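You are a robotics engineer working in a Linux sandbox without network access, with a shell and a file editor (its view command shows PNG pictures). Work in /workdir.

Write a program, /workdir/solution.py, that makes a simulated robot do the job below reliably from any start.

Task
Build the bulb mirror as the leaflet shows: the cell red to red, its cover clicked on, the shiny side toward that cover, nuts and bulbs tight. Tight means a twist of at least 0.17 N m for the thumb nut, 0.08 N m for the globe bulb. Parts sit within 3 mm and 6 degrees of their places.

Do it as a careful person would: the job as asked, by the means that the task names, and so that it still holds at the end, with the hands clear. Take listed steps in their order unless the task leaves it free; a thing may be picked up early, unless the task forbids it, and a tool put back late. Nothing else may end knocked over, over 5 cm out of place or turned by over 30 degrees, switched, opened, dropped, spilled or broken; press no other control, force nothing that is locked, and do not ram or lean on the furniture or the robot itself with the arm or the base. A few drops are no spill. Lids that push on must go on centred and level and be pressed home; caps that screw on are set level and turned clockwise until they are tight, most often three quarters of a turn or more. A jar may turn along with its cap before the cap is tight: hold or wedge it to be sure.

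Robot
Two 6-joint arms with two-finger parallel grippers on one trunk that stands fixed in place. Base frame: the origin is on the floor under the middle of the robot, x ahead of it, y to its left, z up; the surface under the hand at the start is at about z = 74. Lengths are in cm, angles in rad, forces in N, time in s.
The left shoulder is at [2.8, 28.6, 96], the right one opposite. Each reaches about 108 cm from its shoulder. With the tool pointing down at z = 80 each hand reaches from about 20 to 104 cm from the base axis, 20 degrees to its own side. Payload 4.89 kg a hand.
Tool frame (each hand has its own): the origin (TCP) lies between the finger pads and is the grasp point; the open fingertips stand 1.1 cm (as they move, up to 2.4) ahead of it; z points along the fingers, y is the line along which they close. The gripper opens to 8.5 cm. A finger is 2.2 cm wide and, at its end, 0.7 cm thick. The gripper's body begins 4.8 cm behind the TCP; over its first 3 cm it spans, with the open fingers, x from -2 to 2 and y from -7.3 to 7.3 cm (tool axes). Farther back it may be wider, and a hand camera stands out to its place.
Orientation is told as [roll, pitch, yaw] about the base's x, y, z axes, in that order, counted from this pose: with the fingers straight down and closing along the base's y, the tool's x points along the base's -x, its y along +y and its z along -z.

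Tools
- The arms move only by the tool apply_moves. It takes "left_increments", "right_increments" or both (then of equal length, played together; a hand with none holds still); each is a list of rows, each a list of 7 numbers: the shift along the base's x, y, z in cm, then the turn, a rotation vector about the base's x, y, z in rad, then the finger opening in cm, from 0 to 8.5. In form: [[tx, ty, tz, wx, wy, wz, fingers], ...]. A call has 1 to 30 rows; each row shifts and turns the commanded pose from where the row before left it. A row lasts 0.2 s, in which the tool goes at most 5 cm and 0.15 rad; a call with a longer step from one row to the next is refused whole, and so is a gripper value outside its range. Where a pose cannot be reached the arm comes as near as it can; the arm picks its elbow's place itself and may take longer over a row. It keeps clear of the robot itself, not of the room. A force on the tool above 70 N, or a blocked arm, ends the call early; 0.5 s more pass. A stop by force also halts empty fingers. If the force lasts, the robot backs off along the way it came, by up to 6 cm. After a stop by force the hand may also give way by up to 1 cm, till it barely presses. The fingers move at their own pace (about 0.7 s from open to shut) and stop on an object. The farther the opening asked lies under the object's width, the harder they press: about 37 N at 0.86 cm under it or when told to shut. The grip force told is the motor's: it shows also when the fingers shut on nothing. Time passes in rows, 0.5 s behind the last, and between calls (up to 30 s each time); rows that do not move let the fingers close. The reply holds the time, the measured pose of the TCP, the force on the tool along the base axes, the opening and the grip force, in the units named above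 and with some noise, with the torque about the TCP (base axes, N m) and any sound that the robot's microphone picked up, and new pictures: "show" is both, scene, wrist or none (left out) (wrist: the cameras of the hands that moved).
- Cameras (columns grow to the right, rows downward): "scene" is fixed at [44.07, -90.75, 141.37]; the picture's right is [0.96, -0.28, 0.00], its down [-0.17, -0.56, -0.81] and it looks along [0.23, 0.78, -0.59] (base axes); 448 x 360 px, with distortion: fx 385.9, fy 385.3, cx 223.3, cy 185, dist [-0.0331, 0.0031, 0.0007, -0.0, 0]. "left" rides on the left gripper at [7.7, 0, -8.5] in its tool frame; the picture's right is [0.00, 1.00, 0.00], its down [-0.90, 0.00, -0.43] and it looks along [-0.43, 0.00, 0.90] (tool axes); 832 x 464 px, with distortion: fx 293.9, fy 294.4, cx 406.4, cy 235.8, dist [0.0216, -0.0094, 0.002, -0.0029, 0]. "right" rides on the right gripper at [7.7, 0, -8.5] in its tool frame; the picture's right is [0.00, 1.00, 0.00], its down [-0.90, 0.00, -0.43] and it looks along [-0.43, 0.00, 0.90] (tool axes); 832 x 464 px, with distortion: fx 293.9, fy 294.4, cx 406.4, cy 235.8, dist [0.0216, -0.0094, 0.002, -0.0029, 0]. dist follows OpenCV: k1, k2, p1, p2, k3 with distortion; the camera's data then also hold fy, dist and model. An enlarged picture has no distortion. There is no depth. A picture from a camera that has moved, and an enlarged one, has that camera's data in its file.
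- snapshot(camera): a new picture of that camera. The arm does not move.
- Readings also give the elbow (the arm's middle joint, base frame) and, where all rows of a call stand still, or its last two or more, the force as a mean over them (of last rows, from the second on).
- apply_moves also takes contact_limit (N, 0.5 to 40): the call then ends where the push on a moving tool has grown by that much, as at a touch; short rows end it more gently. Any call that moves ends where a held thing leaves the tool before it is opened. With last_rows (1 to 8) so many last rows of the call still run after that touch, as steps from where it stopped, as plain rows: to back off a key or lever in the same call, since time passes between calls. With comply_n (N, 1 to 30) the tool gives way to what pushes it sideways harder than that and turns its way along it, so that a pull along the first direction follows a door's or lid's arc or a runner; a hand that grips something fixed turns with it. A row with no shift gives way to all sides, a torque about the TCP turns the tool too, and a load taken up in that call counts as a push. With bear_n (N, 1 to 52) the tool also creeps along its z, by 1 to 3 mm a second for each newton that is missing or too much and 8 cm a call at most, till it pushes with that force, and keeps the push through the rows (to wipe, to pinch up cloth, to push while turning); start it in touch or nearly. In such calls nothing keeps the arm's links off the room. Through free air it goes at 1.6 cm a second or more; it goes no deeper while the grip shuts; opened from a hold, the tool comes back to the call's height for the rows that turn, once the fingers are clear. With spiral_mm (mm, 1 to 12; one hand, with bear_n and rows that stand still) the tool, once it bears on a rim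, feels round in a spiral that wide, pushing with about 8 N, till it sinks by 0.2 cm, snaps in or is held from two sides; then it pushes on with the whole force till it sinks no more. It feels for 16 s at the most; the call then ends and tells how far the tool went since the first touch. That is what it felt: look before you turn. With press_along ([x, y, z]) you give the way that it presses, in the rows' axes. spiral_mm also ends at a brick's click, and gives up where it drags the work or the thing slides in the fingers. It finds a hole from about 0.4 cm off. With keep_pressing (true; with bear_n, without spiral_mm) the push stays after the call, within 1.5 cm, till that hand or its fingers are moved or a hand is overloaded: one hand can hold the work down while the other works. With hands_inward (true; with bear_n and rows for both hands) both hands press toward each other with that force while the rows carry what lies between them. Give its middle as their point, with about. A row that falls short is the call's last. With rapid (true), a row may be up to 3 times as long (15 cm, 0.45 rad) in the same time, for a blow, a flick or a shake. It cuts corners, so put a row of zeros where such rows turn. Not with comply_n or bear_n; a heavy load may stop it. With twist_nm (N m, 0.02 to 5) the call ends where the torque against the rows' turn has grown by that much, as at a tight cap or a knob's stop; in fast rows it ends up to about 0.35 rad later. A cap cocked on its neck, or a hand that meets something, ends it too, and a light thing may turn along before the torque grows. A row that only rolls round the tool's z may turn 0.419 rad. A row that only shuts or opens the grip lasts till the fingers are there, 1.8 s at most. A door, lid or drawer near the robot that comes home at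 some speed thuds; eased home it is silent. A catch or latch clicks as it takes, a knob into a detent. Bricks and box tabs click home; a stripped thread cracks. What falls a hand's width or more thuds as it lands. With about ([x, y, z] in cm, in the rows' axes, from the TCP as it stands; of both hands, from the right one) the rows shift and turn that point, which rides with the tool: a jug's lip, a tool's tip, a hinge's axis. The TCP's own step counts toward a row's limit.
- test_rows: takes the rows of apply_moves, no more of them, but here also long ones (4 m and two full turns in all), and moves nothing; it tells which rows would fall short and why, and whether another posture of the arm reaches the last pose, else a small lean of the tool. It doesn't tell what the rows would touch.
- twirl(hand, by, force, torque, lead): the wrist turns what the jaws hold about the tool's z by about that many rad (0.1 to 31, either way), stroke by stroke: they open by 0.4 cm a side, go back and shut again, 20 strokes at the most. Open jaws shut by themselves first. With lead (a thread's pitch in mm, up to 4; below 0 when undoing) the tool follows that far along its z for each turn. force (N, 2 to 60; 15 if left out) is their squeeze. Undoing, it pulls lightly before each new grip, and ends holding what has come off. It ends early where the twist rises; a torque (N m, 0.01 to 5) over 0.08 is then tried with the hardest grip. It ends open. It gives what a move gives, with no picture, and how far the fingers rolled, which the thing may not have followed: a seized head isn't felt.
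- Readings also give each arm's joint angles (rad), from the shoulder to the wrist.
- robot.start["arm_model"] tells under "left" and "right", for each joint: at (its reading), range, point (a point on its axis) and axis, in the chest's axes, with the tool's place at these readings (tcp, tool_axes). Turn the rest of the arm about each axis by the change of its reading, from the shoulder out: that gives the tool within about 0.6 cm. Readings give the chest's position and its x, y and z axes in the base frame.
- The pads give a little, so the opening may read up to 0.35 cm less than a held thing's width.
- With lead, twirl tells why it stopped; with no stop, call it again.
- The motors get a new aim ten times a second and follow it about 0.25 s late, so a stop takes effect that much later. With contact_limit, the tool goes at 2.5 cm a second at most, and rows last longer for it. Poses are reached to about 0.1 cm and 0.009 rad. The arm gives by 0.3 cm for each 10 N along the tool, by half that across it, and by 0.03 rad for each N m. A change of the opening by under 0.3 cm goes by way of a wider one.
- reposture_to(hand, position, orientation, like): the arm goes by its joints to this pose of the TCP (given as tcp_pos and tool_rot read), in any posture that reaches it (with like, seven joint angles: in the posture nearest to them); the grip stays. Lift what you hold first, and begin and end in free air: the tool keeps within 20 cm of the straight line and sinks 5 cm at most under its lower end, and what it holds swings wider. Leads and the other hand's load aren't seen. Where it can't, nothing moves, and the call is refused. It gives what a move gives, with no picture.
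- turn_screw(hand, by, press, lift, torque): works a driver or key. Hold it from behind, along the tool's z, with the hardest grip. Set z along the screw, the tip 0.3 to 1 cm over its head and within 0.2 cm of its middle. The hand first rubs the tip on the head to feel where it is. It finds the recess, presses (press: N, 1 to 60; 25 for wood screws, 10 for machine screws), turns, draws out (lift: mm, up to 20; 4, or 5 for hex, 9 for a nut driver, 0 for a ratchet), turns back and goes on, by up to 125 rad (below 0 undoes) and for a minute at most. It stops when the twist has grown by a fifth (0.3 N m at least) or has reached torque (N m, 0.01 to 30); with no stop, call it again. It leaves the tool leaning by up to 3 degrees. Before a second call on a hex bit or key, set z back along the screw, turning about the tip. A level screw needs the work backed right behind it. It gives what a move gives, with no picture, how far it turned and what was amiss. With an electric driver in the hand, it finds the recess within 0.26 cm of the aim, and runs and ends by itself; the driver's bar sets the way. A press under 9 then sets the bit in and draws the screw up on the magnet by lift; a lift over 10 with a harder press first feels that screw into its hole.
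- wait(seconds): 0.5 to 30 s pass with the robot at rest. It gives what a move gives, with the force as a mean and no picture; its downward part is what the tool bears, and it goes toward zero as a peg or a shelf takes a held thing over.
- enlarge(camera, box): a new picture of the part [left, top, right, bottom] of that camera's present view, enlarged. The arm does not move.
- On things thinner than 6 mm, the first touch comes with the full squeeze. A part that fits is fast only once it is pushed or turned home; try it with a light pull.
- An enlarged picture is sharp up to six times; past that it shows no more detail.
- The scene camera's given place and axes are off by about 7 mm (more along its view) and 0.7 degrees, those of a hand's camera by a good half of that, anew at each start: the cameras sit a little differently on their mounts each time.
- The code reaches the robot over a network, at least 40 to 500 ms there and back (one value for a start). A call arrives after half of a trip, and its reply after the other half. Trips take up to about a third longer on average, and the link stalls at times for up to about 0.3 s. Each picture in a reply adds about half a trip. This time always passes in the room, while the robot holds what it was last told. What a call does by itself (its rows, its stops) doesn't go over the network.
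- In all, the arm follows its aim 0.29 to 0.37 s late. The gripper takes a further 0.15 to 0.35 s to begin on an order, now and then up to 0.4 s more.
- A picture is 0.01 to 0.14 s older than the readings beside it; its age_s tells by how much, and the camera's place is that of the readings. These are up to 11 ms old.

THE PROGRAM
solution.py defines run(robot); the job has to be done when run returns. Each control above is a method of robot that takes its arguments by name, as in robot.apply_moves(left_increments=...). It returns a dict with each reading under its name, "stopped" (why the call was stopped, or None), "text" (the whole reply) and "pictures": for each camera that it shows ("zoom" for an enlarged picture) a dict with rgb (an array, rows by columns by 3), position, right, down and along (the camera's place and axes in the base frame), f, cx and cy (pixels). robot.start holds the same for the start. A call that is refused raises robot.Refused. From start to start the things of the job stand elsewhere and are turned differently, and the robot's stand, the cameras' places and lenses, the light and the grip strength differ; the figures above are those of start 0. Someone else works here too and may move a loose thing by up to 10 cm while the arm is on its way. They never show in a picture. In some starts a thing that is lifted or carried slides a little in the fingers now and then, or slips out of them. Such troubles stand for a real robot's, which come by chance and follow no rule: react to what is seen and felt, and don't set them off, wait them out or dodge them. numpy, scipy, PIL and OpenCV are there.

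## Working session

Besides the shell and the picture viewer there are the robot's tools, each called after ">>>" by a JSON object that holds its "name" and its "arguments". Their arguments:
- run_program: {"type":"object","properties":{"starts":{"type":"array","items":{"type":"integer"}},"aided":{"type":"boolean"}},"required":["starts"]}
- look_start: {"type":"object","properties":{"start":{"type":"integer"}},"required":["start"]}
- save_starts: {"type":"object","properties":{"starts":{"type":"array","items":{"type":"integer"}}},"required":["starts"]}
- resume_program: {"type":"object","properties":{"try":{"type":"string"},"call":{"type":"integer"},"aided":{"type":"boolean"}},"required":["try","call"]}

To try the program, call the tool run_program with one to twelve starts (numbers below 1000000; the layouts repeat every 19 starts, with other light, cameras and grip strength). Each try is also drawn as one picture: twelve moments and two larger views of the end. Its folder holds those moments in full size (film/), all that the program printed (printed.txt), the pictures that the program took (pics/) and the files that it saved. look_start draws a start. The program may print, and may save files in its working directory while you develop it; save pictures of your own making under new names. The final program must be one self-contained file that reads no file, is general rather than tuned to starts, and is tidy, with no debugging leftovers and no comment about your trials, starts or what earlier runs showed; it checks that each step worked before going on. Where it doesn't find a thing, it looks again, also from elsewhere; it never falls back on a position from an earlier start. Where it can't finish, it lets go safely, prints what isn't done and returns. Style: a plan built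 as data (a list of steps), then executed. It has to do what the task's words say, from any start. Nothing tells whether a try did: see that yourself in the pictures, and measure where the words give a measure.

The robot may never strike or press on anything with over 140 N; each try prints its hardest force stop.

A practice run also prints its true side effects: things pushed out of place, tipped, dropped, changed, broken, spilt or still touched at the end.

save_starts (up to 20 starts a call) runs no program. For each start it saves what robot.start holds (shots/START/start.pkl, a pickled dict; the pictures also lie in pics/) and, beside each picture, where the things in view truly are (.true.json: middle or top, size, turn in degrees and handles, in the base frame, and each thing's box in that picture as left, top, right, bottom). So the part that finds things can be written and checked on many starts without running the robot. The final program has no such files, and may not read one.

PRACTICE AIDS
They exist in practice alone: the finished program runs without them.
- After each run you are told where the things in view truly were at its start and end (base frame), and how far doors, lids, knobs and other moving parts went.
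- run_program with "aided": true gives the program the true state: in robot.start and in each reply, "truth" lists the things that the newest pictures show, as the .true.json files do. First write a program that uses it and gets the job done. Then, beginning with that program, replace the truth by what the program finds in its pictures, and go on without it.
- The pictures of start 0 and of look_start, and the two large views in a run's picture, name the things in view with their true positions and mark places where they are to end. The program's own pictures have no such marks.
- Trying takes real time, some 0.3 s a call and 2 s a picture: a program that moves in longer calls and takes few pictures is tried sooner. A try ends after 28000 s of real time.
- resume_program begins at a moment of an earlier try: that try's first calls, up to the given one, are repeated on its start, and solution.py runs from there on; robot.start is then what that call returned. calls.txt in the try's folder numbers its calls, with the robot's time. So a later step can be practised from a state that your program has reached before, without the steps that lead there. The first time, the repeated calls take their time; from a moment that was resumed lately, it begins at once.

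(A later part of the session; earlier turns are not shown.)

```bash
cd /workdir; cat src/_head.py src/a_geometry.py src/c_kit.py src/e_scene.py
```

```text
"""Builds the bulb mirror: cell, cover, posts, panel, light bar, nuts and bulbs onto its foot.

Every part is described by a small solid model. The hand cameras are calibrated on the foot, parts are
found by colour and measured by fitting the models' edges, and each part is measured once more in the
fingers, by both hands' cameras, before it is put in. Lengths are in cm, angles in rad.
"""
from dataclasses import dataclass, field
from functools import lru_cache
from itertools import product

import cv2
import numpy as np
from scipy.ndimage import gaussian_filter1d
from scipy.spatial.transform import Rotation

# ---------------------------------------------------------------- geometry
EX, EY, EZ = np.eye(3)
TABLE = 74.0
DOWN = np.diag([-1.0, 1.0, -1.0])


def norm(vectors):
    return np.linalg.norm(vectors, axis=-1)


def unit(vectors):
    vectors = np.asarray(vectors, float)
    return vectors / (norm(vectors)[..., None] + 1e-12)


def rot(vector):
    return Rotation.from_rotvec(vector).as_matrix()


def rotvec(matrix):
    return Rotation.from_matrix(matrix[..., :3, :3]).as_rotvec()


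def frame(place=(0, 0, 0), axes=np.eye(3)):
    """A pose as a 4 x 4 matrix, or a stack of them."""
    pose = np.zeros(np.broadcast_shapes(np.shape(place)[:-1], np.shape(axes)[:-2]) + (4, 4))
    pose[..., :3, :3], pose[..., :3, 3], pose[..., 3, 3] = axes, place, 1
    return pose


def turned(axis, degrees):
    return frame(axes=rot(np.radians(degrees) * axis))


def inverse(pose):
    return np.linalg.inv(pose)


def carry(pose, points):
    """Points given in a pose's frame (or in each of a stack of poses), in the outer frame."""
    points = np.asarray(points, float)
    origin = pose[..., :3, 3]
    return points @ np.swapaxes(pose[..., :3, :3], -1, -2) + (origin if points.ndim == 1 else origin[..., None, :])


def shifted(pose, step):
    return frame(pose[..., :3, 3] + step, pose[..., :3, :3])


def twist(change):
    return frame(change[:3], rot(change[3:6]))


def wrap(angle):
    return (angle + np.pi) % (2 * np.pi) - np.pi


def angle_between(a, b):
    return np.arccos(np.clip((unit(a) * unit(b)).sum(-1), -1, 1))


def lean(tool):
    """How far a tool (or each of a stack) points away from straight down."""
    return angle_between(tool[..., :3, 2], -EZ)


def gap(a, b):
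    """Distance and angle between two poses."""
    return norm(a[:3, 3] - b[:3, 3]), norm(rotvec(b @ inverse(a)))


def between(a, b, count):
    """Poses on the straight way from a to b, without a."""
    share = np.arange(1, count + 1)[:, None] / count
    return frame(a[:3, 3] + share * (b[:3, 3] - a[:3, 3]), rot(share * rotvec(b @ inverse(a))) @ a[:3, :3])


def circle(count):
    angles = (np.arange(count) + 0.5) * 2 * np.pi / count
    return np.stack([np.cos(angles), np.sin(angles), 0 * angles], 1)


def lattice(*axes):
    return np.array(list(product(*axes)), float)


# ---------------------------------------------------------------- the kit
UPRIGHT = np.eye(4)
HALF_TURN = (UPRIGHT, turned(EZ, 180))
QUARTERS = tuple(turned(EZ, angle) for angle in (0, 90, 180, 270))
ANY_SPIN = tuple(turned(EZ, angle) for angle in range(0, 360, 15))


def about(point, turn):
    return frame(point) @ turn @ frame(-np.asarray(point, float))


@dataclass(frozen=True)
class Hold:
    """A way to pinch a part: where, across which of its axes, and how deep the tips may go past that point."""
    point: tuple
    across: int
    width: float
    depths: tuple
    cost: float = 0.0


@dataclass(frozen=True)
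class Thread:
    """A thread: how far above its seat the part rests before it is turned, and the twist that makes it tight."""
    start: float
    pitch: float
    torque: float


@dataclass(frozen=True, eq=False)
class Kind:
    name: str
    model: Model
    rests: tuple = (UPRIGHT,)  # the ways in which it can lie, the usual ones first
    usual: int = 1
    alike: tuple = (UPRIGHT,)  # turns that leave it the same
    mistakable: tuple = (UPRIGHT,)  # turns that leave it looking nearly the same
    overturned: tuple = ()  # more such turns, which only a fall brings about
    holds: tuple = ()
    squeeze: float = 9.0  # how far under its width the fingers are told to close
    entries: tuple = ()  # heights above its seat at which it first meets its mates
    click: float = 0.0  # how far above its seat it meets a catch
    thread: Thread = None


FOOT = Kind("foot", foot_model(), mistakable=HALF_TURN)
LEAFLET = Kind("leaflet", leaflet_model(), rests=(turned(EX, -30),))
BULB_TRAY = Kind("bulb tray", tray_model("cups"))
FRAME_TRAY = Kind("frame tray", tray_model("clips"))
CELL = Kind("cell", cell_model(), rests=(turned(EY, 90), UPRIGHT, turned(EY, 180)), alike=ANY_SPIN,
            holds=(Hold((0, 0, 0), 1, 1.8, (0.55, 0.35)), Hold((0, 0, 0.9), 1, 1.8, (0.55,), 0.6),
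                   Hold((0, 0, -0.9), 1, 1.8, (0.55,), 0.6)), entries=(1.4,), click=0.4)
COVER = Kind("cover", cover_model(), rests=(UPRIGHT, turned(EX, 90), turned(EY, 90)), alike=HALF_TURN,
             overturned=(about((0, 0, 1.25), turned(EX, 180)),),
             holds=(Hold((0, 0, 1.7), 1, 3.3, (0.8, 0.4)), Hold((2.4, 0, 1.7), 1, 3.3, (0.8,), 0.8),
                    Hold((0, 0, 1.3), 0, 8.0, (0.7, 0.3), 1.0)), entries=(1.8,), click=0.5)
POST = Kind("post", post_model(), rests=(UPRIGHT, turned(EX, 90), turned(EY, 90)),
            alike=(UPRIGHT, about((0, 0, 5.5), turned(EX, 180))),
            mistakable=tuple(about((0.2, 0, 0), turn) for turn in ANY_SPIN[::3]),
            holds=(Hold((0.1, 0, 9.0), 1, 2.0, (1.2, 0.6)), Hold((0.2, 0, 9.0), 0, 2.4, (1.2, 0.6), 0.5)),
            entries=(14.1,))
PANEL = Kind("panel", panel_model(), rests=(turned(EX, 90), turned(EX, -90)), usual=0,
             alike=(UPRIGHT, about((0, 0, 5.425), turned(EY, 180))), mistakable=HALF_TURN,
             holds=(Hold((0, 0, 9.0), 1, 0.5, (1.3, 0.5)), Hold((4, 0, 9.0), 1, 0.5, (1.3,), 0.8),
                    Hold((-4, 0, 9.0), 1, 0.5, (1.3,), 0.8)), entries=(11.0,))
BAR = Kind("light bar", bar_model(), rests=(UPRIGHT, turned(EX, 90), turned(EX, 180)), alike=HALF_TURN,
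           holds=(Hold((0, 0, 0.9), 1, 3.0, (0.55, 0.2, -0.1)), Hold((2.6, 0, 0.9), 1, 3.0, (0.55, 0.2), 0.5),
                  Hold((5.2, 0, 0.9), 1, 3.0, (0.55,), 1.2)), entries=(3.1,))
NUT = Kind("nut", nut_model(), rests=(UPRIGHT, turned(EX, 90)), alike=ANY_SPIN,
           overturned=(about((0, 0, 0.7), turned(EX, 180)),),
           holds=(Hold((0, 0, 0.8), 1, 2.45, (0.45, 0.25)),), entries=(0.7,), thread=Thread(0.63, 0.1, 0.26))
BULB = Kind("bulb", bulb_model(), rests=(UPRIGHT, turned(EY, 75)), usual=2, alike=ANY_SPIN,
            overturned=tuple(about((0, 0, 3.04), turned(axis, angle)) for angle in (30, 60) for axis in circle(angle // 5)),
            holds=(Hold((0, 0, 3.04), 1, 2.8, (1.0, 0.6)),), squeeze=0.5, entries=(0.42,), thread=Thread(0.83, 0.2, 0.14))

PANEL_CLIPS = frame((0, 9.2, 0.5))


@dataclass(frozen=True, eq=False)
class Step:
    """One part, and its seat in the foot's frame: x toward the red plate, y from the cell toward the rods."""
    name: str
    kind: Kind
    seat: np.ndarray


PLAN = [
    Step("the cell, red end to the red plate", CELL, frame((0, -2.4, 3.22)) @ turned(EY, 90)),
    Step("the cover", COVER, frame((0, -2.4, 2.2))),
    Step("the first post, groove inward", POST, frame((10, 2, 2.2)) @ turned(EZ, 180)),
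    Step("the second post, groove inward", POST, frame((-10, 2, 2.2))),
    Step("the panel, shiny side to the cover", PANEL, frame((0, 2, 2.2))),
    Step("the light bar", BAR, frame((0, 2, 13.2))),
    Step("the first nut", NUT, frame((10, 2, 14.97))),
    Step("the second nut", NUT, frame((-10, 2, 14.97))),
    Step("the middle bulb", BULB, frame((0, 2, 15.15))),
    Step("the second bulb", BULB, frame((5.2, 2, 15.15))),
    Step("the third bulb", BULB, frame((-5.2, 2, 15.15))),
]


@dataclass(eq=False)
class Thing:
    kind: Kind
    pose: np.ndarray
    views: list = field(default_factory=list)  # pictures that show it where it is now

    @property
    def middle(self):
        return carry(self.pose, self.kind.model.spots[:, :3].mean(0))

    def skin(self, spacing=0.7):
        return carry(self.pose, self.kind.model.skin(spacing))


def solids_of(things):
    return Solids((thing.kind.model, thing.pose) for thing in things)


def moved(things, change):
    return [Thing(thing.kind, change @ thing.pose) for thing in things]


def offset(kind, pose, place):
    """How far a part is from a place, in cm and rad, whichever way round it may equally sit."""
    if kind.alike is ANY_SPIN:
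        return norm(pose[:3, 3] - place[:3, 3]), angle_between(pose[:3, 2], place[:3, 2])
    return min((gap(pose @ turn, place) for turn in kind.alike), key=lambda found: found[1])


# ---------------------------------------------------------------- the scene
FACING_THE_ROBOT = range(-134, -45, 4)


class Trouble(Exception):
    """A step did not go as it should; it can be tried anew."""


class Scene:
    """What is known of the table and of the things on it."""

    def __init__(self):
        self.low, self.high = np.array([20.0, -85.0]), np.array([125.0, 85.0])
        self.furniture, self.built, self.loose = [], [], []
        self.atlas = None

    @property
    def foot(self):
        return self.built[0]

    @property
    def things(self):
        return self.furniture + self.built + self.loose

    def solids(self, without=()):
        return solids_of(thing for thing in self.things if thing not in without)

    def obstacles(self, without=()):
        """The things, the table, the unknown room beside and behind it, and the robot's trunk."""
        room, (near, right), (far, left) = Model(), self.low, self.high
        room.solid([near - 1, -150, 0], [200, 150, TABLE])
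        room.solid([near - 1, left + 8, 0], [200, 150, 115])
        room.solid([near - 1, -150, 0], [200, right - 8, 115])
        room.solid([far - 1, -150, 0], [200, 150, 200])
        room.solid([-20, -30, 0], [16, 30, 110])
        return Solids([(room, UPRIGHT)] + [(thing.kind.model, thing.pose) for thing in self.things if thing not in without])

    def skyline(self, without=()):
        """The height of the tallest thing that might have been moved."""
        return max((thing.skin()[:, 2].max() for thing in self.built + self.loose if thing not in without), default=TABLE)

    def find_table(self, views):
        atlas = Atlas(views, self.low, self.high, 1.0)
        green = (atlas.layer("table", TABLE, atlas.clear) > 0.6).astype(np.uint8)
        cells = atlas.grid[cv2.morphologyEx(green, cv2.MORPH_OPEN, np.ones((5, 5))) > 0][:, :2]
        if len(cells) < 1000:
            raise Trouble("the table is not to be seen")
        self.low, self.high = cells.min(0), cells.max(0)

    def chart(self, views):
        self.atlas = Atlas(views, self.low, self.high)
        return self.atlas

    def find_furniture(self, atlas):
        """Finds the leaflet on its stand and the trays. They only matter as obstacles."""
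        self.furniture = []
        for kinds, count in (([LEAFLET], 1), ([BULB_TRAY, FRAME_TRAY], 2)):
            pose, found = lying(kinds[0], kinds[0].rests[0], TABLE), []
            for score, change in atlas.search([Thing(kinds[0], pose)], [], FACING_THE_ROBOT, count, 20):
                if score > 0.35:
                    _, place, kind = ranked([(*best_reading(kind, change @ pose, atlas.views, self.solids(), ON_TABLE, 1.0), kind)
                                             for kind in kinds])[0]
                    found.append(Thing(kind, place))
            self.furniture += found

    def find_foot(self, atlas):
        """Looks for the foot, with what is built on it; tells whether it was found."""
        built = moved(self.built, frame(TABLE * EZ) @ inverse(self.foot.pose)) if self.built else [Thing(FOOT, frame(TABLE * EZ))]
        others, found = self.solids(self.built), []
        for score, change in atlas.search(built, self.furniture, range(0, 360, 4), 3):
            for turn in FOOT.mistakable if score > 0.15 else ():
                guess = moved(built, change @ turn)
                result = fit(guess, atlas.views, others, guess[0].pose, ON_TABLE, 0.9)
                found.append((result, moved(guess, result.change)))
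        result, placed = max(found, key=lambda entry: entry[0].score, default=(Fit(UPRIGHT), None))
        if result.score < 0.5:
            return False
        self.built = self.built or placed
        for thing, there in zip(self.built, placed):
            thing.pose = there.pose
        return True

    def guesses(self, kind, atlas, count, anyhow):
        """Poses at which the colours suggest a part: lying as usual, or anyhow and also on top of the foot."""
        trays = sorted((thing for thing in self.furniture if thing.kind is not LEAFLET), key=lambda tray: tray.kind is BULB_TRAY)
        found = [(1.0, tray.pose @ turn @ PANEL_CLIPS) for turn in QUARTERS[:4 if anyhow else 1] for tray in trays if kind is PANEL]
        found += [(0.3, self.foot.pose @ step.seat) for step in PLAN[len(self.built) - 1:][:3] if anyhow and step.kind is kind]
        floors = (0.25, 2.2, 4.7) if anyhow else (0.25,)
        for rest, floor in product(kind.rests if anyhow else kind.rests[:kind.usual], floors):
            pose = lying(kind, rest, TABLE + floor)
            turns = [0] if kind.alike is ANY_SPIN and abs(rest[2, 2]) > 0.99 else range(0, 360, 5 if kind in (BAR, PANEL) else 12)
            for score, change in atlas.search([Thing(kind, pose)], self.things, turns, 2 * count + 1):
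                on_foot = (np.abs(carry(inverse(self.foot.pose), change[:3, 3])[:2]) < (12, 5)).all()
                if score > 0.2 and (floor < 1 or on_foot):
                    found.append((score, change @ pose))
        return [pose for _, pose in sorted(found, key=lambda entry: -entry[0])[:3 * count + 9 * anyhow + 2]]

    def find_parts(self, kind, atlas, count, anyhow=False):
        """Adds up to count loose parts of a kind that are not known yet, and returns them."""
        others, places, found = self.solids(), [], []
        for pose in self.guesses(kind, atlas, count, anyhow):
            if anyhow or kind.usual > 1 or sum(place[0][0].edges > 0.8 for place in places) < count:
                reading = best_reading(kind, pose, atlas.views, others, LOOSE, 0.6, 5)
                part = Thing(kind, reading[1])
                if reading[0].good and part.skin()[:, 2].min() > TABLE - 0.8:
                    same = [place for place in places if norm(Thing(kind, place[0][1]).middle - part.middle) < 2.0]
                    if same:
                        same[0].append(reading)
                    else:
                        places.append([reading])
        for _, pose in ranked([ranked(place)[0] for place in places]):
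            part = Thing(kind, pose, list(atlas.views))
            apart = np.median(self.solids().distance(carry(pose, kind.model.spots[:, :3]))) > 0.2
            if len(found) < count and apart:
                found.append(part)
                self.loose.append(part)
        return found

    def free_spot(self, part):
        """The bare stretch of table, within easy reach, that is farthest from everything else."""
        low, high = np.maximum(self.low + 9, (38, -48)), np.minimum(self.high - 9, (82, 48))
        spots = lattice(np.arange(low[0], high[0], 2), np.arange(low[1], high[1], 2), [TABLE + 0.4])
        room = self.solids([part]).distance(spots, 12) - 0.03 * norm(spots - part.middle)
        return spots[room.argmax()] * [1, 1, 0]
```

```bash
cd /workdir; cat dev/hook.py; cat dev/dbg.py; grep TIGHT runs/012_start13/log.txt | cut -c1-200
```

```text
def _tighten(s, hand, step, height):
    s.regrip(hand, step, height, step.kind.squeeze, -1.5)
    limit = 0.4 if step.kind is NUT else 0.2
    for k in range(70):
        hand.play([hand.aim @ frame(axes=rot(0.04 * EZ))])
        m = [hand.read('moment')[2]]
        for _ in range(2 * int(m[0] > 0.04)):
            s.link.call('wait', seconds=0.5); m.append(hand.read('moment')[2])
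        _log(f'  TIGHT {step.kind.name} {0.04 * (k + 1):.2f} {np.mean(m):.3f}', np.array(m))
        if np.mean(m) > limit or 'crack' in s.link.sounds: break
    s.follow_foot([hand.other.look(s.scene.foot.skin())])
Builder.tighten = _tighten
_pr = print
def print(*a):
    _pr(*a)
    if not str(a[0]).startswith('Done'):
        _D.bad = getattr(_D, 'bad', 0) + 1
        if _D.bad > 9: raise RuntimeError('too many troubles')
# ================================================================ development wrapper
import sys as _sys, pickle as _pickle, time as _time, traceback as _tb, os as _os, builtins as _bi
cv2.setNumThreads(1)
np.set_printoptions(precision=2, suppress=True, linewidth=250)
_D = type('D', (), dict(log=None, n=0, pic=0, dump=0, link=None, truth=[], b=None))
_KINDS = {k.name: k for k in list(globals().values()) if isinstance(k, Kind)}
_NAMES = {'foot': 'mirror foot', 'post': 'grooved post', 'cover': 'battery cover', 'cell': 'battery cell', 'bulb': 'globe bulb', 'nut': 'thumb nut', 'panel': 'mirror panel', 'leaflet': 'mirror leaflet'}
def _log(*a): _bi.print(*a, file=_D.log, flush=True)
def print(*a):
    _log('###', *a)
    if not str(a[0]).startswith('Done'): _bi.print(f"[{_D.n}]", str(a[0])[:200])
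def _where():
    return '>'.join([f.name for f in _tb.extract_stack() if not f.name.startswith(('_', '<')) and f.name not in ('run', 'perform', 'persist', 'play', 'call', 'prepare', 'put_in')][-3:])
class _P(_pickle.Pickler):
    def persistent_id(s, o):
        if isinstance(o, Kind): return ('kind', o.name)
        if isinstance(o, Hold): return ('hold', o.point, o.across, o.width, o.depths, o.cost)
        if isinstance(o, Thing): return ('thing', id(o), o.kind.name, o.pose)
        if isinstance(o, View): return ('view', o.file, o.told, o.camera.correction, o.camera.table_tone, o.focal, o.centre, o.distortion, vars(o.robot), o.side)
        if isinstance(o, Solids): return ('solids', vars(o))
        if isinstance(o, Fit): return ('fit', vars(o))
def _dump(o):
    _D.dump += 1
    with open(f'dump/{_D.dump}.pkl', 'wb') as f: _P(f).dump(o)
    return _D.dump
_call = Link.call
def _lcall(s, control, **a):
    _D.n += 1
    r = _call(s, control, **a)
    if r.get('truth'): _D.truth = r['truth']['things'] if isinstance(r['truth'], dict) else r['truth']
    side = a.get('camera') or next((k.split('_')[0] for k in a if k.endswith('ments')), 'right')
    if control in ('snapshot', 'enlarge'):
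        _log(f"{_D.n} {side[0]} {control} {a.get('box', '')} {_where()}")
    else:
        g = lambda k: r[f'{side}_{k}']
        h = [h for h in s.hands if h.side == side][0]
        _log(f"{_D.n} t{r['time_s']:.0f} {side[0]} {len(a.get(side + '_increments', []))}r { {k: v for k, v in a.items() if not k.endswith('ments')} or ''} {g('tcp_pos')} e{gap(h.pose, h.aim)[0]:.2f}/{gap(h.pose, h.aim)[1]:.3f} F{g('force')} M{g('moment')} w{g('grip_width')}/{g('finger_force')} j{g('joint angles')[6]} {_where()} {str(r['stopped'] or '')[:110]} {r.get('heard') or ''}")
    return r
Link.call = _lcall
_vf = Hand.view_from
def _view_from(s, pose, picture=None, robot=None):
    v = _vf(s, pose, picture, robot); v.side = s.side; v.file = None
    if picture is not None:
        v.file = _os.path.abspath(f'dump/v{_D.n}.png'); cv2.imwrite(v.file, v.rgb[..., ::-1], [cv2.IMWRITE_PNG_COMPRESSION, 1])
    return v
Hand.view_from = _view_from
def _err(t):
    try: return _err2(t)
    except Exception as e: return repr(e)
def _err2(t):
    m = t.kind.model.solids; lo, hi = (m[:, 1:4] - m[:, 4:7]).min(0), (m[:, 1:4] + m[:, 4:7]).max(0); c = carry(t.pose, (lo + hi) / 2)
    tr = min([u for u in _D.truth if u['name'] == _NAMES.get(t.kind.name, t.kind.name)], key=lambda u: norm(u['centre'] - c), default=None)
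    o = f"at {c} yaw {np.degrees(np.arctan2(t.pose[1, 0], t.pose[0, 0])):.1f} tilt {np.degrees(angle_between(t.pose[:3, 2], EZ)):.1f}"
    return o + (f" TRUE d{tr['centre'] - c} yaw {tr['yaw']} tilt {tr['tilt']}" if tr else '')
_fit = fit
def fit(things, views, others, pivot, spread, reach=0.4, tries=1):
    r = _fit(things, views, others, pivot, spread, reach, tries); w = _where()
    if 'find_' not in w:
        k = _dump(dict(things=things, views=views, others=others, pivot=pivot, spread=spread, reach=reach, tries=tries, result=r))
        t = moved(things, r.change)[0]
        _log(f"  FIT{k} {t.kind.name} {len(views)}v e{r.edges:.2f}({r.shown:.0f}) c{r.colour:.2f} moved {norm(t.middle - things[0].middle):.2f}/{np.degrees(norm(rotvec(r.change))):.1f} {_err(t)} {w}")
    return r
_cal = calibrate
def calibrate(foot, views, others, reaches):
    k = _dump(dict(things=[foot], views=views, others=others)); _cal(foot, views, others, reaches)
    _log(f"  CAL{k}", _err(foot), [(h.camera.correction[:3, 3], rotvec(h.camera.correction) * 100) for h in _D.b.hands], np.array([np.divide(*edge_tally([foot], [v], others)) for v in views]))
_fp = Builder.find_parts
def _find_parts(s, atlas):
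    k = _dump(dict(views=atlas.views, low=s.scene.low, high=s.scene.high, furniture=s.scene.furniture, built=s.scene.built, missing=s.missing)); t0 = _time.process_time(); _fp(s, atlas)
    _log(f"  SURVEY{k} {_time.process_time() - t0:.0f}s")
    for t in s.scene.things: _log('    ', t.kind.name, _err(t))
Builder.find_parts = _find_parts
_pg = plan_grasp
def plan_grasp(scene, hands, part, targets, rise):
    g = _pg(scene, hands, part, targets, rise)
    k = _dump(dict(things=scene.things, low=scene.low, high=scene.high, part=part, targets=targets, rise=rise))
    _log(f'  GRASP{k} {part.kind.name}', g and f'{g.hand.side} cost {g.cost:.2f} hold{part.kind.holds.index(g.hold)} open {g.opening:.1f} lean {lean(part.pose @ g.tool):.2f}/{lean(g.target @ g.tool):.2f}')
    return g
plan_grasp.__name__ = '_pg'
_si = Builder.slide_in
def _slide_in(s, hand, kind, left):
    _log(f'  IN {kind.name} left {left():.2f}', _err(hand.load), 'rel', carry(inverse(s.scene.foot.pose), hand.load.pose[:3, 3])); r = _si(s, hand, kind, left); _log(f'  IN {kind.name} -> {r} left {left():.2f}'); return r
Builder.slide_in = _slide_in
_bi_init = Builder.__init__
def _binit(s, robot): _bi_init(s, robot); _D.b = s
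Builder.__init__ = _binit
if _os.path.exists('/workdir/dev/hook.py'): exec(open('/workdir/dev/hook.py').read())
_run = run
def run(robot):
    _D.log = open('log.txt', 'w'); _os.makedirs('dump', exist_ok=True); t0 = _time.time()
    try: _run(robot)
    except Exception:
        _log(_tb.format_exc()); _bi.print(_tb.format_exc()[-400:])
    _bi.print(f"calls {_D.n} robot {_D.b.link.reading['time_s']:.0f}s real {_time.time() - t0:.0f}s cpu {_time.process_time():.0f}s built {len(_D.b.scene.built)}")
  TIGHT nut 0.04 0.007 [ 0.06  0.   -0.04]
  TIGHT nut 0.08 0.020 [0.02]
  TIGHT nut 0.12 0.020 [0.02]
  TIGHT nut 0.16 -0.070 [-0.07]
  TIGHT nut 0.20 0.023 [ 0.05 -0.01  0.03]
  TIGHT nut 0.24 0.040 [0.04]
  TIGHT nut 0.28 0.040 [0.08 0.02 0.02]
  TIGHT nut 0.32 0.053 [0.11 0.04 0.01]
  TIGHT nut 0.36 0.050 [0.11 0.02 0.02]
  TIGHT nut 0.40 0.047 [0.09 0.03 0.02]
  TIGHT nut 0.44 0.067 [0.09 0.05 0.06]
  TIGHT nut 0.48 0.080 [0.13 0.06 0.05]
  TIGHT nut 0.52 0.077 [0.13 0.05 0.05]
  TIGHT nut 0.56 0.100 [0.18 0.07 0.05]
  TIGHT nut 0.60 0.117 [0.19 0.13 0.03]
  TIGHT nut 0.64 0.120 [0.18 0.12 0.06]
  TIGHT nut 0.68 0.150 [0.24 0.12 0.09]
  TIGHT nut 0.72 0.140 [0.25 0.07 0.1 ]
  TIGHT nut 0.76 0.170 [0.31 0.16 0.04]
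  TIGHT nut 0.80 0.217 [0.32 0.14 0.19]
  TIGHT nut 0.84 0.240 [0.35 0.27 0.1 ]
  TIGHT nut 0.88 0.253 [0.39 0.24 0.13]
  TIGHT nut 0.92 0.270 [0.43 0.17 0.21]
  TIGHT nut 0.96 0.180 [0.19 0.16 0.19]
  TIGHT nut 1.00 0.240 [0.34 0.21 0.17]
  TIGHT nut 1.04 0.247 [0.35 0.2  0.19]
  TIGHT nut 1.08 0.170 [0.14 0.18 0.19]
  TIGHT nut 1.12 0.187 [0.28 0.14 0.14]
  TIGHT nut 1.16 0.160 [0.26 0.15 0.07]
  TIGHT nut 1.20 0.133 [0.23 0.12 0.05]
  TIGHT nut 1.24 0.187 [0.24 0.18 0.14]
  TIGHT nut 1.28 0.113 [0.18 0.02 0.14]
  TIGHT nut 1.32 0.100 [0.19 0.04 0.07]
  TIGHT nut 1.36 0.050 [ 0.14  0.02 -0.01]
  TIGHT nut 1.40 0.063 [ 0.12  0.08 -0.01]
  TIGHT nut 1.44 0.073 [0.14 0.01 0.07]
  TIGHT nut 1.48 0.010 [ 0.07 -0.01 -0.03]
  TIGHT nut 1.52 -0.140 [-0.14]
  TIGHT nut 1.56 0.000 [0.]
  TIGHT nut 1.60 0.030 [0.03]
  TIGHT nut 1.64 -0.110 [-0.11]
  TIGHT nut 1.68 0.010 [0.01]
  TIGHT nut 1.72 0.160 [0.22 0.17 0.09]
  TIGHT nut 1.76 0.243 [0.35 0.21 0.17]
  TIGHT nut 1.80 0.257 [0.38 0.26 0.13]
  TIGHT nut 1.84 0.243 [0.33 0.24 0.16]
  TIGHT nut 1.88 0.217 [0.25 0.19 0.21]
  TIGHT nut 1.92 0.233 [0.3  0.24 0.16]
  TIGHT nut 1.96 0.187 [0.25 0.18 0.13]
  TIGHT nut 2.00 0.207 [0.25 0.2  0.17]
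  TIGHT nut 2.04 0.183 [0.26 0.15 0.14]
  TIGHT nut 2.08 0.217 [0.23 0.24 0.18]
  TIGHT nut 2.12 0.160 [0.2  0.17 0.11]
  TIGHT nut 2.16 0.150 [0.19 0.14 0.12]
  TIGHT nut 2.20 0.097 [0.13 0.1  0.06]
  TIGHT nut 2.24 0.140 [0.15 0.15 0.12]
  TIGHT nut 2.28 0.087 [0.09 0.12 0.05]
  TIGHT nut 2.32 0.053 [0.1  0.04 0.02]
  TIGHT nut 2.36 0.040 [0.04]
  TIGHT nut 2.40 -0.023 [ 0.05 -0.07 -0.05]
  TIGHT nut 2.44 -0.030 [-0.03]
  TIGHT nut 2.48 -0.030 [-0.03]
  TIGHT nut 2.52 0.000 [0.]
  TIGHT nut 2.56 0.080 [0.16 0.04 0.04]
  TIGHT nut 2.60 0.267 [0.34 0.3  0.16]
  TIGHT nut 2.64 0.263 [0.38 0.24 0.17]
  TIGHT nut 2.68 0.250 [0.37 0.2  0.18]
  TIGHT nut 2.72 0.263 [0.37 0.24 0.18]
  TIGHT nut 2.76 0.237 [0.32 0.22 0.17]
  TIGHT nut 2.80 0.213 [0.28 0.2  0.16]
  TIGHT nut 0.04 0.037 [0.06 0.04 0.01]
  TIGHT nut 0.08 0.040 [0.04]
  TIGHT nut 0.12 0.040 [0.08 0.04 0.  ]
  TIGHT nut 0.16 0.043 [ 0.08  0.06 -0.01]
  TIGHT nut 0.20 0.063 [0.09 0.04 0.06]
  TIGHT nut 0.24 0.043 [0.05 0.04 0.04]
  TIGHT nut 0.28 0.060 [0.1  0.04 0.04]
  TIGHT nut 0.32 0.080 [0.11 0.06 0.07]
  TIGHT nut 0.36 0.090 [0.13 0.07 0.07]
  TIGHT nut 0.40 0.077 [0.08 0.09 0.06]
  TIGHT nut 0.44 0.043 [0.08 0.04 0.01]
  TIGHT nut 0.48 0.060 [0.08 0.05 0.05]
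  TIGHT nut 0.52 0.030 [0.03]
  TIGHT nut 0.56 0.030 [0.03]
  TIGHT nut 0.60 0.000 [0.]
  TIGHT nut 0.64 -0.020 [-0.02]
  TIGHT nut 0.68 0.073 [0.1  0.07 0.05]
  TIGHT nut 0.72 0.100 [0.2  0.06 0.04]
  TIGHT nut 0.76 0.093 [0.14 0.07 0.07]
  TIGHT nut 0.80 0.133 [0.25 0.08 0.07]
  TIGHT nut 0.84 0.153 [0.25 0.15 0.06]
  TIGHT nut 0.88 0.157 [0.25 0.1  0.12]
  TIGHT nut 0.92 0.160 [0.29 0.1  0.09]
  TIGHT nut 0.96 0.147 [0.31 0.09 0.04]
  TIGHT nut 1.00 0.183 [0.34 0.13 0.08]
  TIGHT nut 1.04 0.223 [0.37 0.14 0.16]
  TIGHT nut 1.08 0.257 [0.41 0.25 0.11]
  TIGHT nut 1.12 0.240 [0.4  0.18 0.14]
  TIGHT nut 1.16 0.230 [0.35 0.19 0.15]
  TIGHT nut 1.20 0.230 [0.34 0.18 0.17]
  TIGHT nut 1.24 0.170 [0.27 0.13 0.11]
  TIGHT nut 1.28 0.200 [0.29 0.16 0.15]
  TIGHT nut 1.32 0.197 [0.24 0.17 0.18]
  TIGHT nut 1.36 0.173 [0.28 0.15 0.09]
  TIGHT nut 1.40 0.177 [0.25 0.17 0.11]
  TIGHT nut 1.44 0.150 [0.23 0.14 0.08]
  TIGHT nut 1.48 0.113 [0.16 0.14 0.04]
  TIGHT nut 1.52 0.067 [0.14 0.05 0.01]
  TIGHT nut 1.56 0.113 [0.18 0.15 0.01]
  TIGHT nut 1.60 0.047 [ 0.13 -0.02  0.03]
  TIGHT nut 1.64 0.030 [0.03]
  TIGHT nut 1.68 -0.010 [ 0.06 -0.01 -0.08]
  TIGHT nut 1.72 0.040 [0.04]
  TIGHT nut 1.76 -0.020 [-0.02]
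  TIGHT nut 1.80 -0.030 [-0.03]
  TIGHT nut 1.84 -0.070 [-0.07]
  TIGHT nut 1.88 0.027 [ 0.15  0.   -0.07]
  TIGHT nut 1.92 0.180 [0.3  0.1  0.14]
  TIGHT nut 1.96 0.273 [0.39 0.26 0.17]
  TIGHT nut 2.00 0.257 [0.37 0.24 0.16]
  TIGHT nut 2.04 0.217 [0.3  0.17 0.18]
  TIGHT nut 2.08 0.227 [0.29 0.21 0.18]
  TIGHT nut 2.12 0.230 [0.27 0.23 0.19]
  TIGHT nut 2.16 0.180 [0.25 0.18 0.11]
  TIGHT nut 2.20 0.207 [0.28 0.17 0.17]
  TIGHT nut 2.24 0.190 [0.22 0.21 0.14]
  TIGHT nut 2.28 0.137 [0.22 0.12 0.07]
  TIGHT nut 2.32 0.123 [0.18 0.13 0.06]
  TIGHT nut 2.36 0.047 [ 0.14  0.03 -0.03]
  TIGHT nut 2.40 0.130 [0.18 0.16 0.05]
  TIGHT nut 2.44 0.083 [0.12 0.09 0.04]
  TIGHT nut 2.48 0.040 [ 0.14  0.04 -0.06]
  TIGHT nut 2.52 0.030 [0.03]
  TIGHT nut 2.56 0.010 [0.01]
  TIGHT nut 2.60 0.010 [0.01]
  TIGHT nut 2.64 0.040 [0.04]
  TIGHT nut 2.68 -0.050 [-0.05]
  TIGHT nut 2.72 0.040 [0.04]
  TIGHT nut 2.76 0.183 [0.27 0.14 0.14]
  TIGHT nut 2.80 0.267 [0.4  0.25 0.15]
```

```bash
cd /workdir; cat src/d_vision.py
```

```text
# ---------------------------------------------------------------- pictures
# Ranges of log(red / green), log(blue / green) and log(green), all relative to the table top.
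COLOURS = {
    "table": ((-0.06, 0.05), (-0.06, 0.07), (-1.0, 0.6)),
    "tray": ((-0.08, 0.06), (0.11, 0.32), (-1.0, 0.6)),
    "ground": ((-0.08, 0.06), (-0.06, 0.32), (-1.3, 0.6)),
    "white": ((0.07, 0.18), (0.05, 0.14), (0.05, 2.0)),
    "paper": ((0.07, 0.22), (0.03, 0.15), (-0.4, 2.0)),
    "cream": ((0.08, 0.18), (-0.02, 0.075), (-0.2, 2.0)),
    "pink": ((0.21, 0.6), (0.09, 0.27), (-1.8, 1.0)),
    "teal": ((-2.5, -0.2), (0.0, 0.35), (-1.3, 0.5)),
    "red": ((0.55, 4.0), (-0.05, 0.45), (-3.0, 0.3)),
    "brass": ((0.05, 0.6), (-1.8, -0.13), (-1.5, 1.0)),
    "copper": ((0.2, 0.7), (-0.15, 0.09), (-1.6, 0.6)),
    "dark": ((0.05, 0.35), (0.03, 0.25), (-3.0, -0.4)),
    "shiny": ((-3.0, 4.0), (-3.0, 3.0), (-0.45, 2.0)),
}
SOFTNESS = (0.04, 0.04, 0.25)


def tones(image):
    logs = np.log(cv2.GaussianBlur(image, (0, 0), 0.8) + 6)
    return np.stack([logs[..., 0] - logs[..., 1], logs[..., 2] - logs[..., 1], logs[..., 1]], -1)


@dataclass
class Camera:
    """What is learnt about a hand's camera: how it really sits, and how it sees the table's colour."""
    correction: np.ndarray = field(default_factory=lambda: np.eye(4))
    table_tone: np.ndarray = field(default_factory=lambda: np.zeros(3))

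    def balance(self, views):
        ground = lattice(np.arange(45, 90, 1.5), np.arange(-55, 55, 1.5), [TABLE])
        seen = np.vstack([view.sample(tones(view.image), ground)[view.sees(ground)] for view in views])
        guesses = seen[::len(seen) // 200 + 1]
        like = norm(seen[None, :, :2] - guesses[:, None, :2]) < 0.03
        self.table_tone = np.median(seen[like[like.sum(1).argmax()]], 0)


class View:
    """A picture, its camera's place, and the parts of the robot that may be in it."""

    def __init__(self, picture, camera, robot):
        left, _, right = np.linalg.svd(np.array([picture["right"], picture["down"], picture["along"]], float).T)
        self.told, self.camera, self.robot = frame(picture["position"], left @ right), camera, robot
        self.focal = np.array([picture["f"], picture.get("fy", picture["f"])], float)
        self.centre = np.array([picture["cx"], picture["cy"]], float) - 0.5
        self.distortion = picture.get("dist")
        self.rgb = picture["rgb"]
        self.size = np.array(self.rgb.shape[1::-1])
        self.cache = {}

    @property
    def pose(self):
        return self.told @ self.camera.correction

    @property
    def eye(self):
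        return self.pose[:3, 3]

    @property
    def image(self):
        return self.level(0)

    def level(self, halvings):
        if halvings not in self.cache:
            self.cache[halvings] = cv2.pyrDown(self.level(halvings - 1)) if halvings else self.rgb.astype(np.float32)
        return self.cache[halvings]

    def project(self, points):
        pose = self.pose
        local = (points - pose[:3, 3]) @ pose[:3, :3]
        flat = local[..., :2] / np.maximum(local[..., 2:], 0.05)
        if self.distortion is not None:
            k1, k2, p1, p2, k3 = self.distortion
            x, y, square = flat[..., 0], flat[..., 1], np.minimum((flat * flat).sum(-1), 4)
            gain = 1 + square * (k1 + square * (k2 + square * k3))
            flat = np.stack([x * gain + 2 * p1 * x * y + p2 * (square + 2 * x * x),
                             y * gain + 2 * p2 * x * y + p1 * (square + 2 * y * y)], -1)
        return flat * self.focal + self.centre

    def frames(self, pixels, margin=0):
        return ((pixels >= margin) & (pixels <= self.size - 1 - margin)).all(-1)

    def index(self, pixels):
        whole = np.clip(pixels + 0.5, 0, self.size - 1).astype(int)
        return whole[..., 1], whole[..., 0]

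    def sample(self, image, points):
        return image[self.index(self.project(points))]

    def sees(self, points):
        return self.frames(self.project(points)) & ~self.robot.hides(points, self.eye, 0.1)

    def colour(self, name):
        """How well each pixel fits a colour, from 0 to 255."""
        if name not in self.cache:
            low, high = np.array(COLOURS[name], np.float32).T
            tone = tones(self.image) - self.camera.table_tone.astype(np.float32)
            inside = (np.minimum(tone - low, high - tone) / np.float32(SOFTNESS)).min(-1)
            self.cache[name] = (255 * np.clip(0.5 + inside, 0, 1)).astype(np.uint8)
        return self.cache[name]

    def free_of(self, solids):
        """The pixels that none of the solids covers."""
        pixels = lattice(np.arange(0, self.size[0], 4), np.arange(0, self.size[1], 4))
        ends = carry(self.pose, 70 * np.c_[(pixels - self.centre) / self.focal, np.ones(len(pixels))])
        covered = np.concatenate([solids.hides(part, self.eye, 0.25) for part in np.array_split(ends, 26)])
        coarse = covered.reshape(-1, (self.size[1] + 3) // 4).T
        return ~np.kron(coarse, np.ones((4, 4), bool))[:self.size[1], :self.size[0]]

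    def forget(self):
        self.cache.clear()


def visible_edges(view, things, others):
    """The things' edges that show in a view, past each other, the other things and the robot."""
    eye, found = view.eye, []
    for thing in things:
        points, ways, out, outer = thing.kind.model.outline(carry(inverse(thing.pose), eye))
        axes = thing.pose[:3, :3].T
        found.append((carry(thing.pose, points), ways @ axes, out @ axes, outer))
    columns = [np.concatenate(column) for column in zip(*found)]
    keep = np.flatnonzero(view.frames(view.project(columns[0]), 5))
    for solids, grow in ((view.robot, 0.12), (solids_of(things), -0.03), (others, 0.06)):
        keep = keep[~solids.hides(columns[0][keep], eye, grow)]
    return [column[keep] for column in columns]


@dataclass
class Edges:
    """Model edges in one view, and how far outward of them (cm) the picture's edges lie."""
    points: np.ndarray
    out: np.ndarray
    outer: np.ndarray
    miss: np.ndarray
    found: np.ndarray
    pixel: float

    def slopes(self, pivot):
        """How the edges move outward with a shift and a turn in the pivot's axes."""
        axes = pivot[:3, :3]
        return np.hstack([self.out @ axes, np.cross(self.points - pivot[:3, 3], self.out) @ axes])

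    @property
    def weight(self):
        return min(1, 40 / (len(self.miss) + 1)) / (0.015 ** 2 + (0.5 * self.pixel) ** 2)

    @property
    def matched(self):
        return self.found & (np.abs(self.miss) < 0.03 + 1.1 * self.pixel)


def measure_edges(view, things, others, reach):
    """Looks for an edge in the picture across each model edge, up to reach cm to either side."""
    points, ways, out, outer = visible_edges(view, things, others)
    if len(points) < 5:
        return Edges(points[:0], out[:0], outer[:0], np.zeros(0), np.zeros(0, bool), 1.0)
    pixels = view.project(points)
    along = unit(view.project(points + 0.01 * ways) - pixels)
    across = along[:, ::-1] * [1, -1]
    scale = ((view.project(points + 0.01 * out) - pixels) * across).sum(1) / 0.01
    across, scale = across * np.sign(scale)[:, None], np.maximum(np.abs(scale), 1)
    span = max(2.5, reach * np.median(scale))
    halvings = int(np.clip(np.ceil(np.log2(span / 9)), 0, 3))
    span /= 2 ** halvings
    steps = np.arange(-np.ceil(span) - 3, np.ceil(span) + 3.1, 0.5)
    line = pixels[:, None] / 2 ** halvings + steps[:, None] * across[:, None]
    profile = sum(cv2.remap(view.level(halvings), (line + side * along[:, None]).astype(np.float32), None, cv2.INTER_CUBIC,
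                            borderMode=cv2.BORDER_REPLICATE) for side in (-1.5, 0, 1.5)) / 3
    slope = 2 * norm(gaussian_filter1d(profile, 1.7, axis=1, order=1))
    inner = slope[:, 1:-1]
    peaks = (inner > slope[:, :-2]) & (inner >= slope[:, 2:]) & (np.abs(steps[1:-1]) <= span) & (inner > 3.5)
    best = (peaks * np.sqrt(inner) * np.exp(-0.5 * (steps[1:-1] / (0.7 * span)) ** 2)).argmax(1) + 1
    before, top, after = (slope[np.arange(len(best)), best + k] for k in (-1, 0, 1))
    place = steps[best] + np.clip(0.25 * (before - after) / np.minimum(before - 2 * top + after, -1e-6), -0.25, 0.25)
    return Edges(points, out, outer, place * 2 ** halvings / scale, peaks.any(1), 1 / np.median(scale))


def robust_step(measured, slopes, spread, so_far, reach):
    """The change that best lays the model edges on the measured ones, given how far it may spread.

    Each picture may also show its silhouettes a little fat or thin."""
    count = len(spread)
    slopes = np.vstack([np.hstack([part, np.outer(edges.outer, np.arange(len(measured)) == k)])
                        for k, (edges, part) in enumerate(zip(measured, slopes))])
    miss = np.concatenate([edges.miss for edges in measured])
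    weight = np.concatenate([edges.weight * edges.found for edges in measured])
    width = np.concatenate([np.full(len(edges.miss), max(0.25 * reach, 0.8 * edges.pixel)) for edges in measured])
    prior = 1 / np.r_[spread, [0.01 + 0.3 * edges.pixel for edges in measured]] ** 2
    so_far, step = np.r_[so_far, np.zeros(len(measured))], np.zeros(len(prior))
    for _ in range(6):
        trusted = slopes.T * (weight / (1 + ((miss - slopes @ step) / width) ** 2))
        step = np.linalg.solve(trusted @ slopes + np.diag(prior), trusted @ miss - prior * so_far)
    return step[:count]


def edge_tally(things, views, others):
    """How many of the things' visible edges the pictures bear out, and how many there are; sharp views count more."""
    measured = [measure_edges(view, things, others, 0.1) for view in views]
    return sum(np.array([edges.matched.sum(), len(edges.miss)]) * min(1, 0.04 / edges.pixel) for edges in measured)


def colour_share(things, views, others):
    """How well the things' colours show where they should."""
    votes = []
    for view, thing in product(views, things):
        model = thing.kind.model
        points, normals = carry(thing.pose, model.spots[:, :3]), model.spots[:, 3:] @ thing.pose[:3, :3].T
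        shown = view.sees(points) & (~normals.any(1) | ((normals * unit(view.eye - points)).sum(1) > 0.15))
        for solids in (others, solids_of(other for other in things if other is not thing)):
            shown &= ~solids.hides(points, view.eye, -0.1)
        for name in set(model.colours[shown]):
            votes += list(view.sample(view.colour(name), points[shown & (model.colours == name)]) / 255)
    return (sum(votes) + 0.5) / (len(votes) + 1)


@dataclass
class Fit:
    change: np.ndarray
    matched: float = 0.0
    shown: float = 0.0
    colour: float = 0.0

    @property
    def edges(self):
        return self.matched / (self.shown + 3)

    @property
    def score(self):
        return self.edges + 0.4 * self.colour

    @property
    def good(self):
        return self.edges > 0.5 and self.colour > 0.35


def ranked(readings):
    """(fit, ...) readings in the order of how much they explain; the first is given the benefit of the doubt."""
    most = max((reading[0].shown for reading in readings), default=0) + 1
    merit = [(1.7 * found.matched - found.shown) / most + 0.6 * found.colour + 0.03 * (k == 0)
             for k, (found, *_) in enumerate(readings)]
    return [readings[k] for k in np.argsort(merit)[::-1]]


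def fit(things, views, others, pivot, spread, reach=0.4, tries=1):
    """Finds the rigid change that lays the things' edges on the pictures.

    spread tells how far they may shift and turn in the pivot's axes. Further tries start elsewhere in it."""
    dice, best = np.random.default_rng(0), None
    for attempt in range(tries):
        state, now = dice.normal(size=6) * spread * (attempt > 0), reach
        for shrink in (1, 0.7, 0.6, 0.6, 0.6, 1):
            now = max(0.08, now * shrink)
            there = pivot @ twist(state)
            measured = [measure_edges(view, moved(things, there @ inverse(pivot)), others, now) for view in views]
            for edges in measured if now > 0.25 else ():
                edges.found &= edges.outer | ~edges.outer.any()
            slopes = [edges.slopes(frame(there[:3, 3], pivot[:3, :3])) for edges in measured]
            step = robust_step(measured, slopes, spread, state, now)
            state = np.r_[state[:3] + step[:3], rotvec(rot(step[3:]) @ rot(state[3:]))]
        change = pivot @ twist(state) @ inverse(pivot)
        placed = moved(things, change)
        found = Fit(change, *edge_tally(placed, views, others), colour_share(placed, views, others))
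        if best is None or found.score > best.score + 0.01:
            best = found
        if best.edges > 0.8 and best.good:
            break
    return best


ON_TABLE = np.array([0.5, 0.5, 0.003, 3e-4, 3e-4, 0.04])
LOOSE = np.array([0.4, 0.4, 0.4, 0.12, 0.12, 0.2])
MOUNTING = np.array([0.3, 0.3, 0.6, 0.008, 0.008, 0.008])


def calibrate(foot, views, others, reaches):
    """Adjusts the foot's place and the cameras' mountings together, till all views agree."""
    cameras = list({id(view.camera): view.camera for view in views}.values())
    for reach in reaches:
        pivot = frame(foot.pose[:3, 3])
        measured = [measure_edges(view, [foot], others, reach) for view in views]
        slopes = [np.hstack([edges.slopes(pivot)] + [-edges.slopes(view.pose) * (view.camera is camera) for camera in cameras])
                  for view, edges in zip(views, measured)]
        so_far = np.concatenate([np.zeros(6)] + [np.r_[c.correction[:3, 3], rotvec(c.correction)] for c in cameras])
        spread = np.concatenate([ON_TABLE * [1, 1, 0.01, 0.01, 0.01, 1]] + [MOUNTING] * len(cameras))
        step = robust_step(measured, slopes, spread, so_far, reach).reshape(-1, 6)
        foot.pose = pivot @ twist(step[0]) @ inverse(pivot) @ foot.pose
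        for camera, change in zip(cameras, step[1:]):
            camera.correction = camera.correction @ twist(change)


class Atlas:
    """Maps of where, at any height over a stretch of the table, the views agree on a colour."""

    def __init__(self, views, low, high, step=0.5):
        self.views, self.step = views, step
        self.xs, self.ys = (np.arange(low[k], high[k], step) for k in (0, 1))
        self.grid = np.stack(np.meshgrid(self.xs, self.ys, [0], indexing="ij"), -1)[:, :, 0]
        self.clear = [view.free_of(view.robot) for view in views]
        self.pixels, self.covers = {}, {}

    def unexplained(self, colour, known):
        """For each view, the pixels whose colour is not that of a known thing."""
        masks = list(self.clear)
        for thing in known:
            if thing.kind in (LEAFLET, PANEL) or colour in thing.kind.model.colours or (
                    colour in ("cream", "paper") and "white" in thing.kind.model.colours):
                if thing not in self.covers:
                    self.covers[thing] = [view.free_of(solids_of([thing])) for view in self.views]
                masks = [mask & free for mask, free in zip(masks, self.covers[thing])]
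        return masks

    def layer(self, colour, height, masks):
        if height not in self.pixels:
            spots = [view.project(self.grid + height * EZ) for view in self.views]
            self.pixels[height] = [(np.ravel_multi_index(view.index(at), view.size[::-1]).astype(np.int32), view.frames(at))
                                   for view, at in zip(self.views, spots)]
        votes, voters = 0, 0.3
        for view, mask, (index, framed) in zip(self.views, masks, self.pixels[height]):
            counts = framed & mask.ravel()[index]
            votes, voters = votes + counts * view.colour(colour).ravel()[index].astype(np.float32), voters + counts
        return (votes / voters / 255).astype(np.float32)

    def search(self, things, known, turns, count, apart=2.0):
        """The best places for things that stand together around the origin, as (score, shift and turn)."""
        points = np.vstack([carry(thing.pose, thing.kind.model.spots[:, :3]) for thing in things])
        colours = np.concatenate([thing.kind.model.colours for thing in things])
        facing = np.concatenate([thing.kind.model.spots[:, 3:] @ thing.pose[2, :3] for thing in things]) > -0.5
        points, colours = points[facing], colours[facing]
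        if "ground" not in colours:
            skin = things[0].skin()
            skin = skin[skin[:, 2] < points[:, 2].max() + 2]
            margin = 0.4 + 0.15 * np.ptp(skin[:, 2])
            low, high = skin.min(0) - margin, skin.max(0) + margin
            around = circle(20) / np.abs(circle(20)).max(1, keepdims=True) * (high - low) / 2 + (low + high) / 2
            around[:, 2] = np.percentile(points[:, 2], 90)
            points, colours = np.vstack([points, around]), np.append(colours, ["ground"] * len(around))
        shares = np.where(colours == "ground", 1 / (colours == "ground").sum(), 1 / (colours != "ground").sum())
        masks = {name: self.unexplained(name, known) for name in set(colours)}
        keys = [(name, round(height / 0.7) * 0.7) for name, height in zip(colours, points[:, 2])]
        border = int(norm(points[:, :2]).max() / self.step) + 2
        layers = {key: np.pad(self.layer(*key, masks[key[0]]), border) for key in set(keys)}
        rows, columns = self.grid.shape[:2]
        best, best_turn = np.zeros((rows, columns), np.float32), np.zeros((rows, columns))
        for turn in turns:
            cells = border + np.round(carry(turned(EZ, turn), points)[:, :2] / self.step).astype(int)
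            inside, outside = np.zeros((2, rows, columns), np.float32)
            for key, share, (i, j) in zip(keys, shares.astype(np.float32), cells):
                total = outside if key[0] == "ground" else inside
                total += share * layers[key][i:i + rows, j:j + columns]
            score = inside * (0.1 + 0.9 * outside)
            best_turn[score > best] = turn
            best = np.maximum(best, score)
        found = []
        for _ in range(count):
            i, j = np.unravel_index(best.argmax(), best.shape)
            found.append((float(best[i, j]), frame(self.grid[i, j]) @ turned(EZ, best_turn[i, j])))
            best[norm(self.grid - self.grid[i, j]) < apart] = 0
        return found


def lying(kind, rest, floor):
    """The pose of a thing that lies in a given way at a given height, with its middle over the origin."""
    thing = Thing(kind, rest)
    lowest = 0 if kind is LEAFLET else thing.skin()[:, 2].min()
    return shifted(rest, [-thing.middle[0], -thing.middle[1], floor - lowest])


def best_reading(kind, pose, views, others, spread, reach=0.4, tries=1, fallen=False):
    """Fits a thing from a first guess, also turned in the ways that look nearly the same: (fit, pose)."""
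    found, turns = [], kind.mistakable + kind.overturned * fallen
    for turn in turns:
        thing = Thing(kind, pose @ turn)
        result = fit([thing], views, others, frame(thing.middle), spread, reach, max(1, tries // len(turns)))
        found.append((result, result.change @ thing.pose))
    return ranked(found)[0]
```

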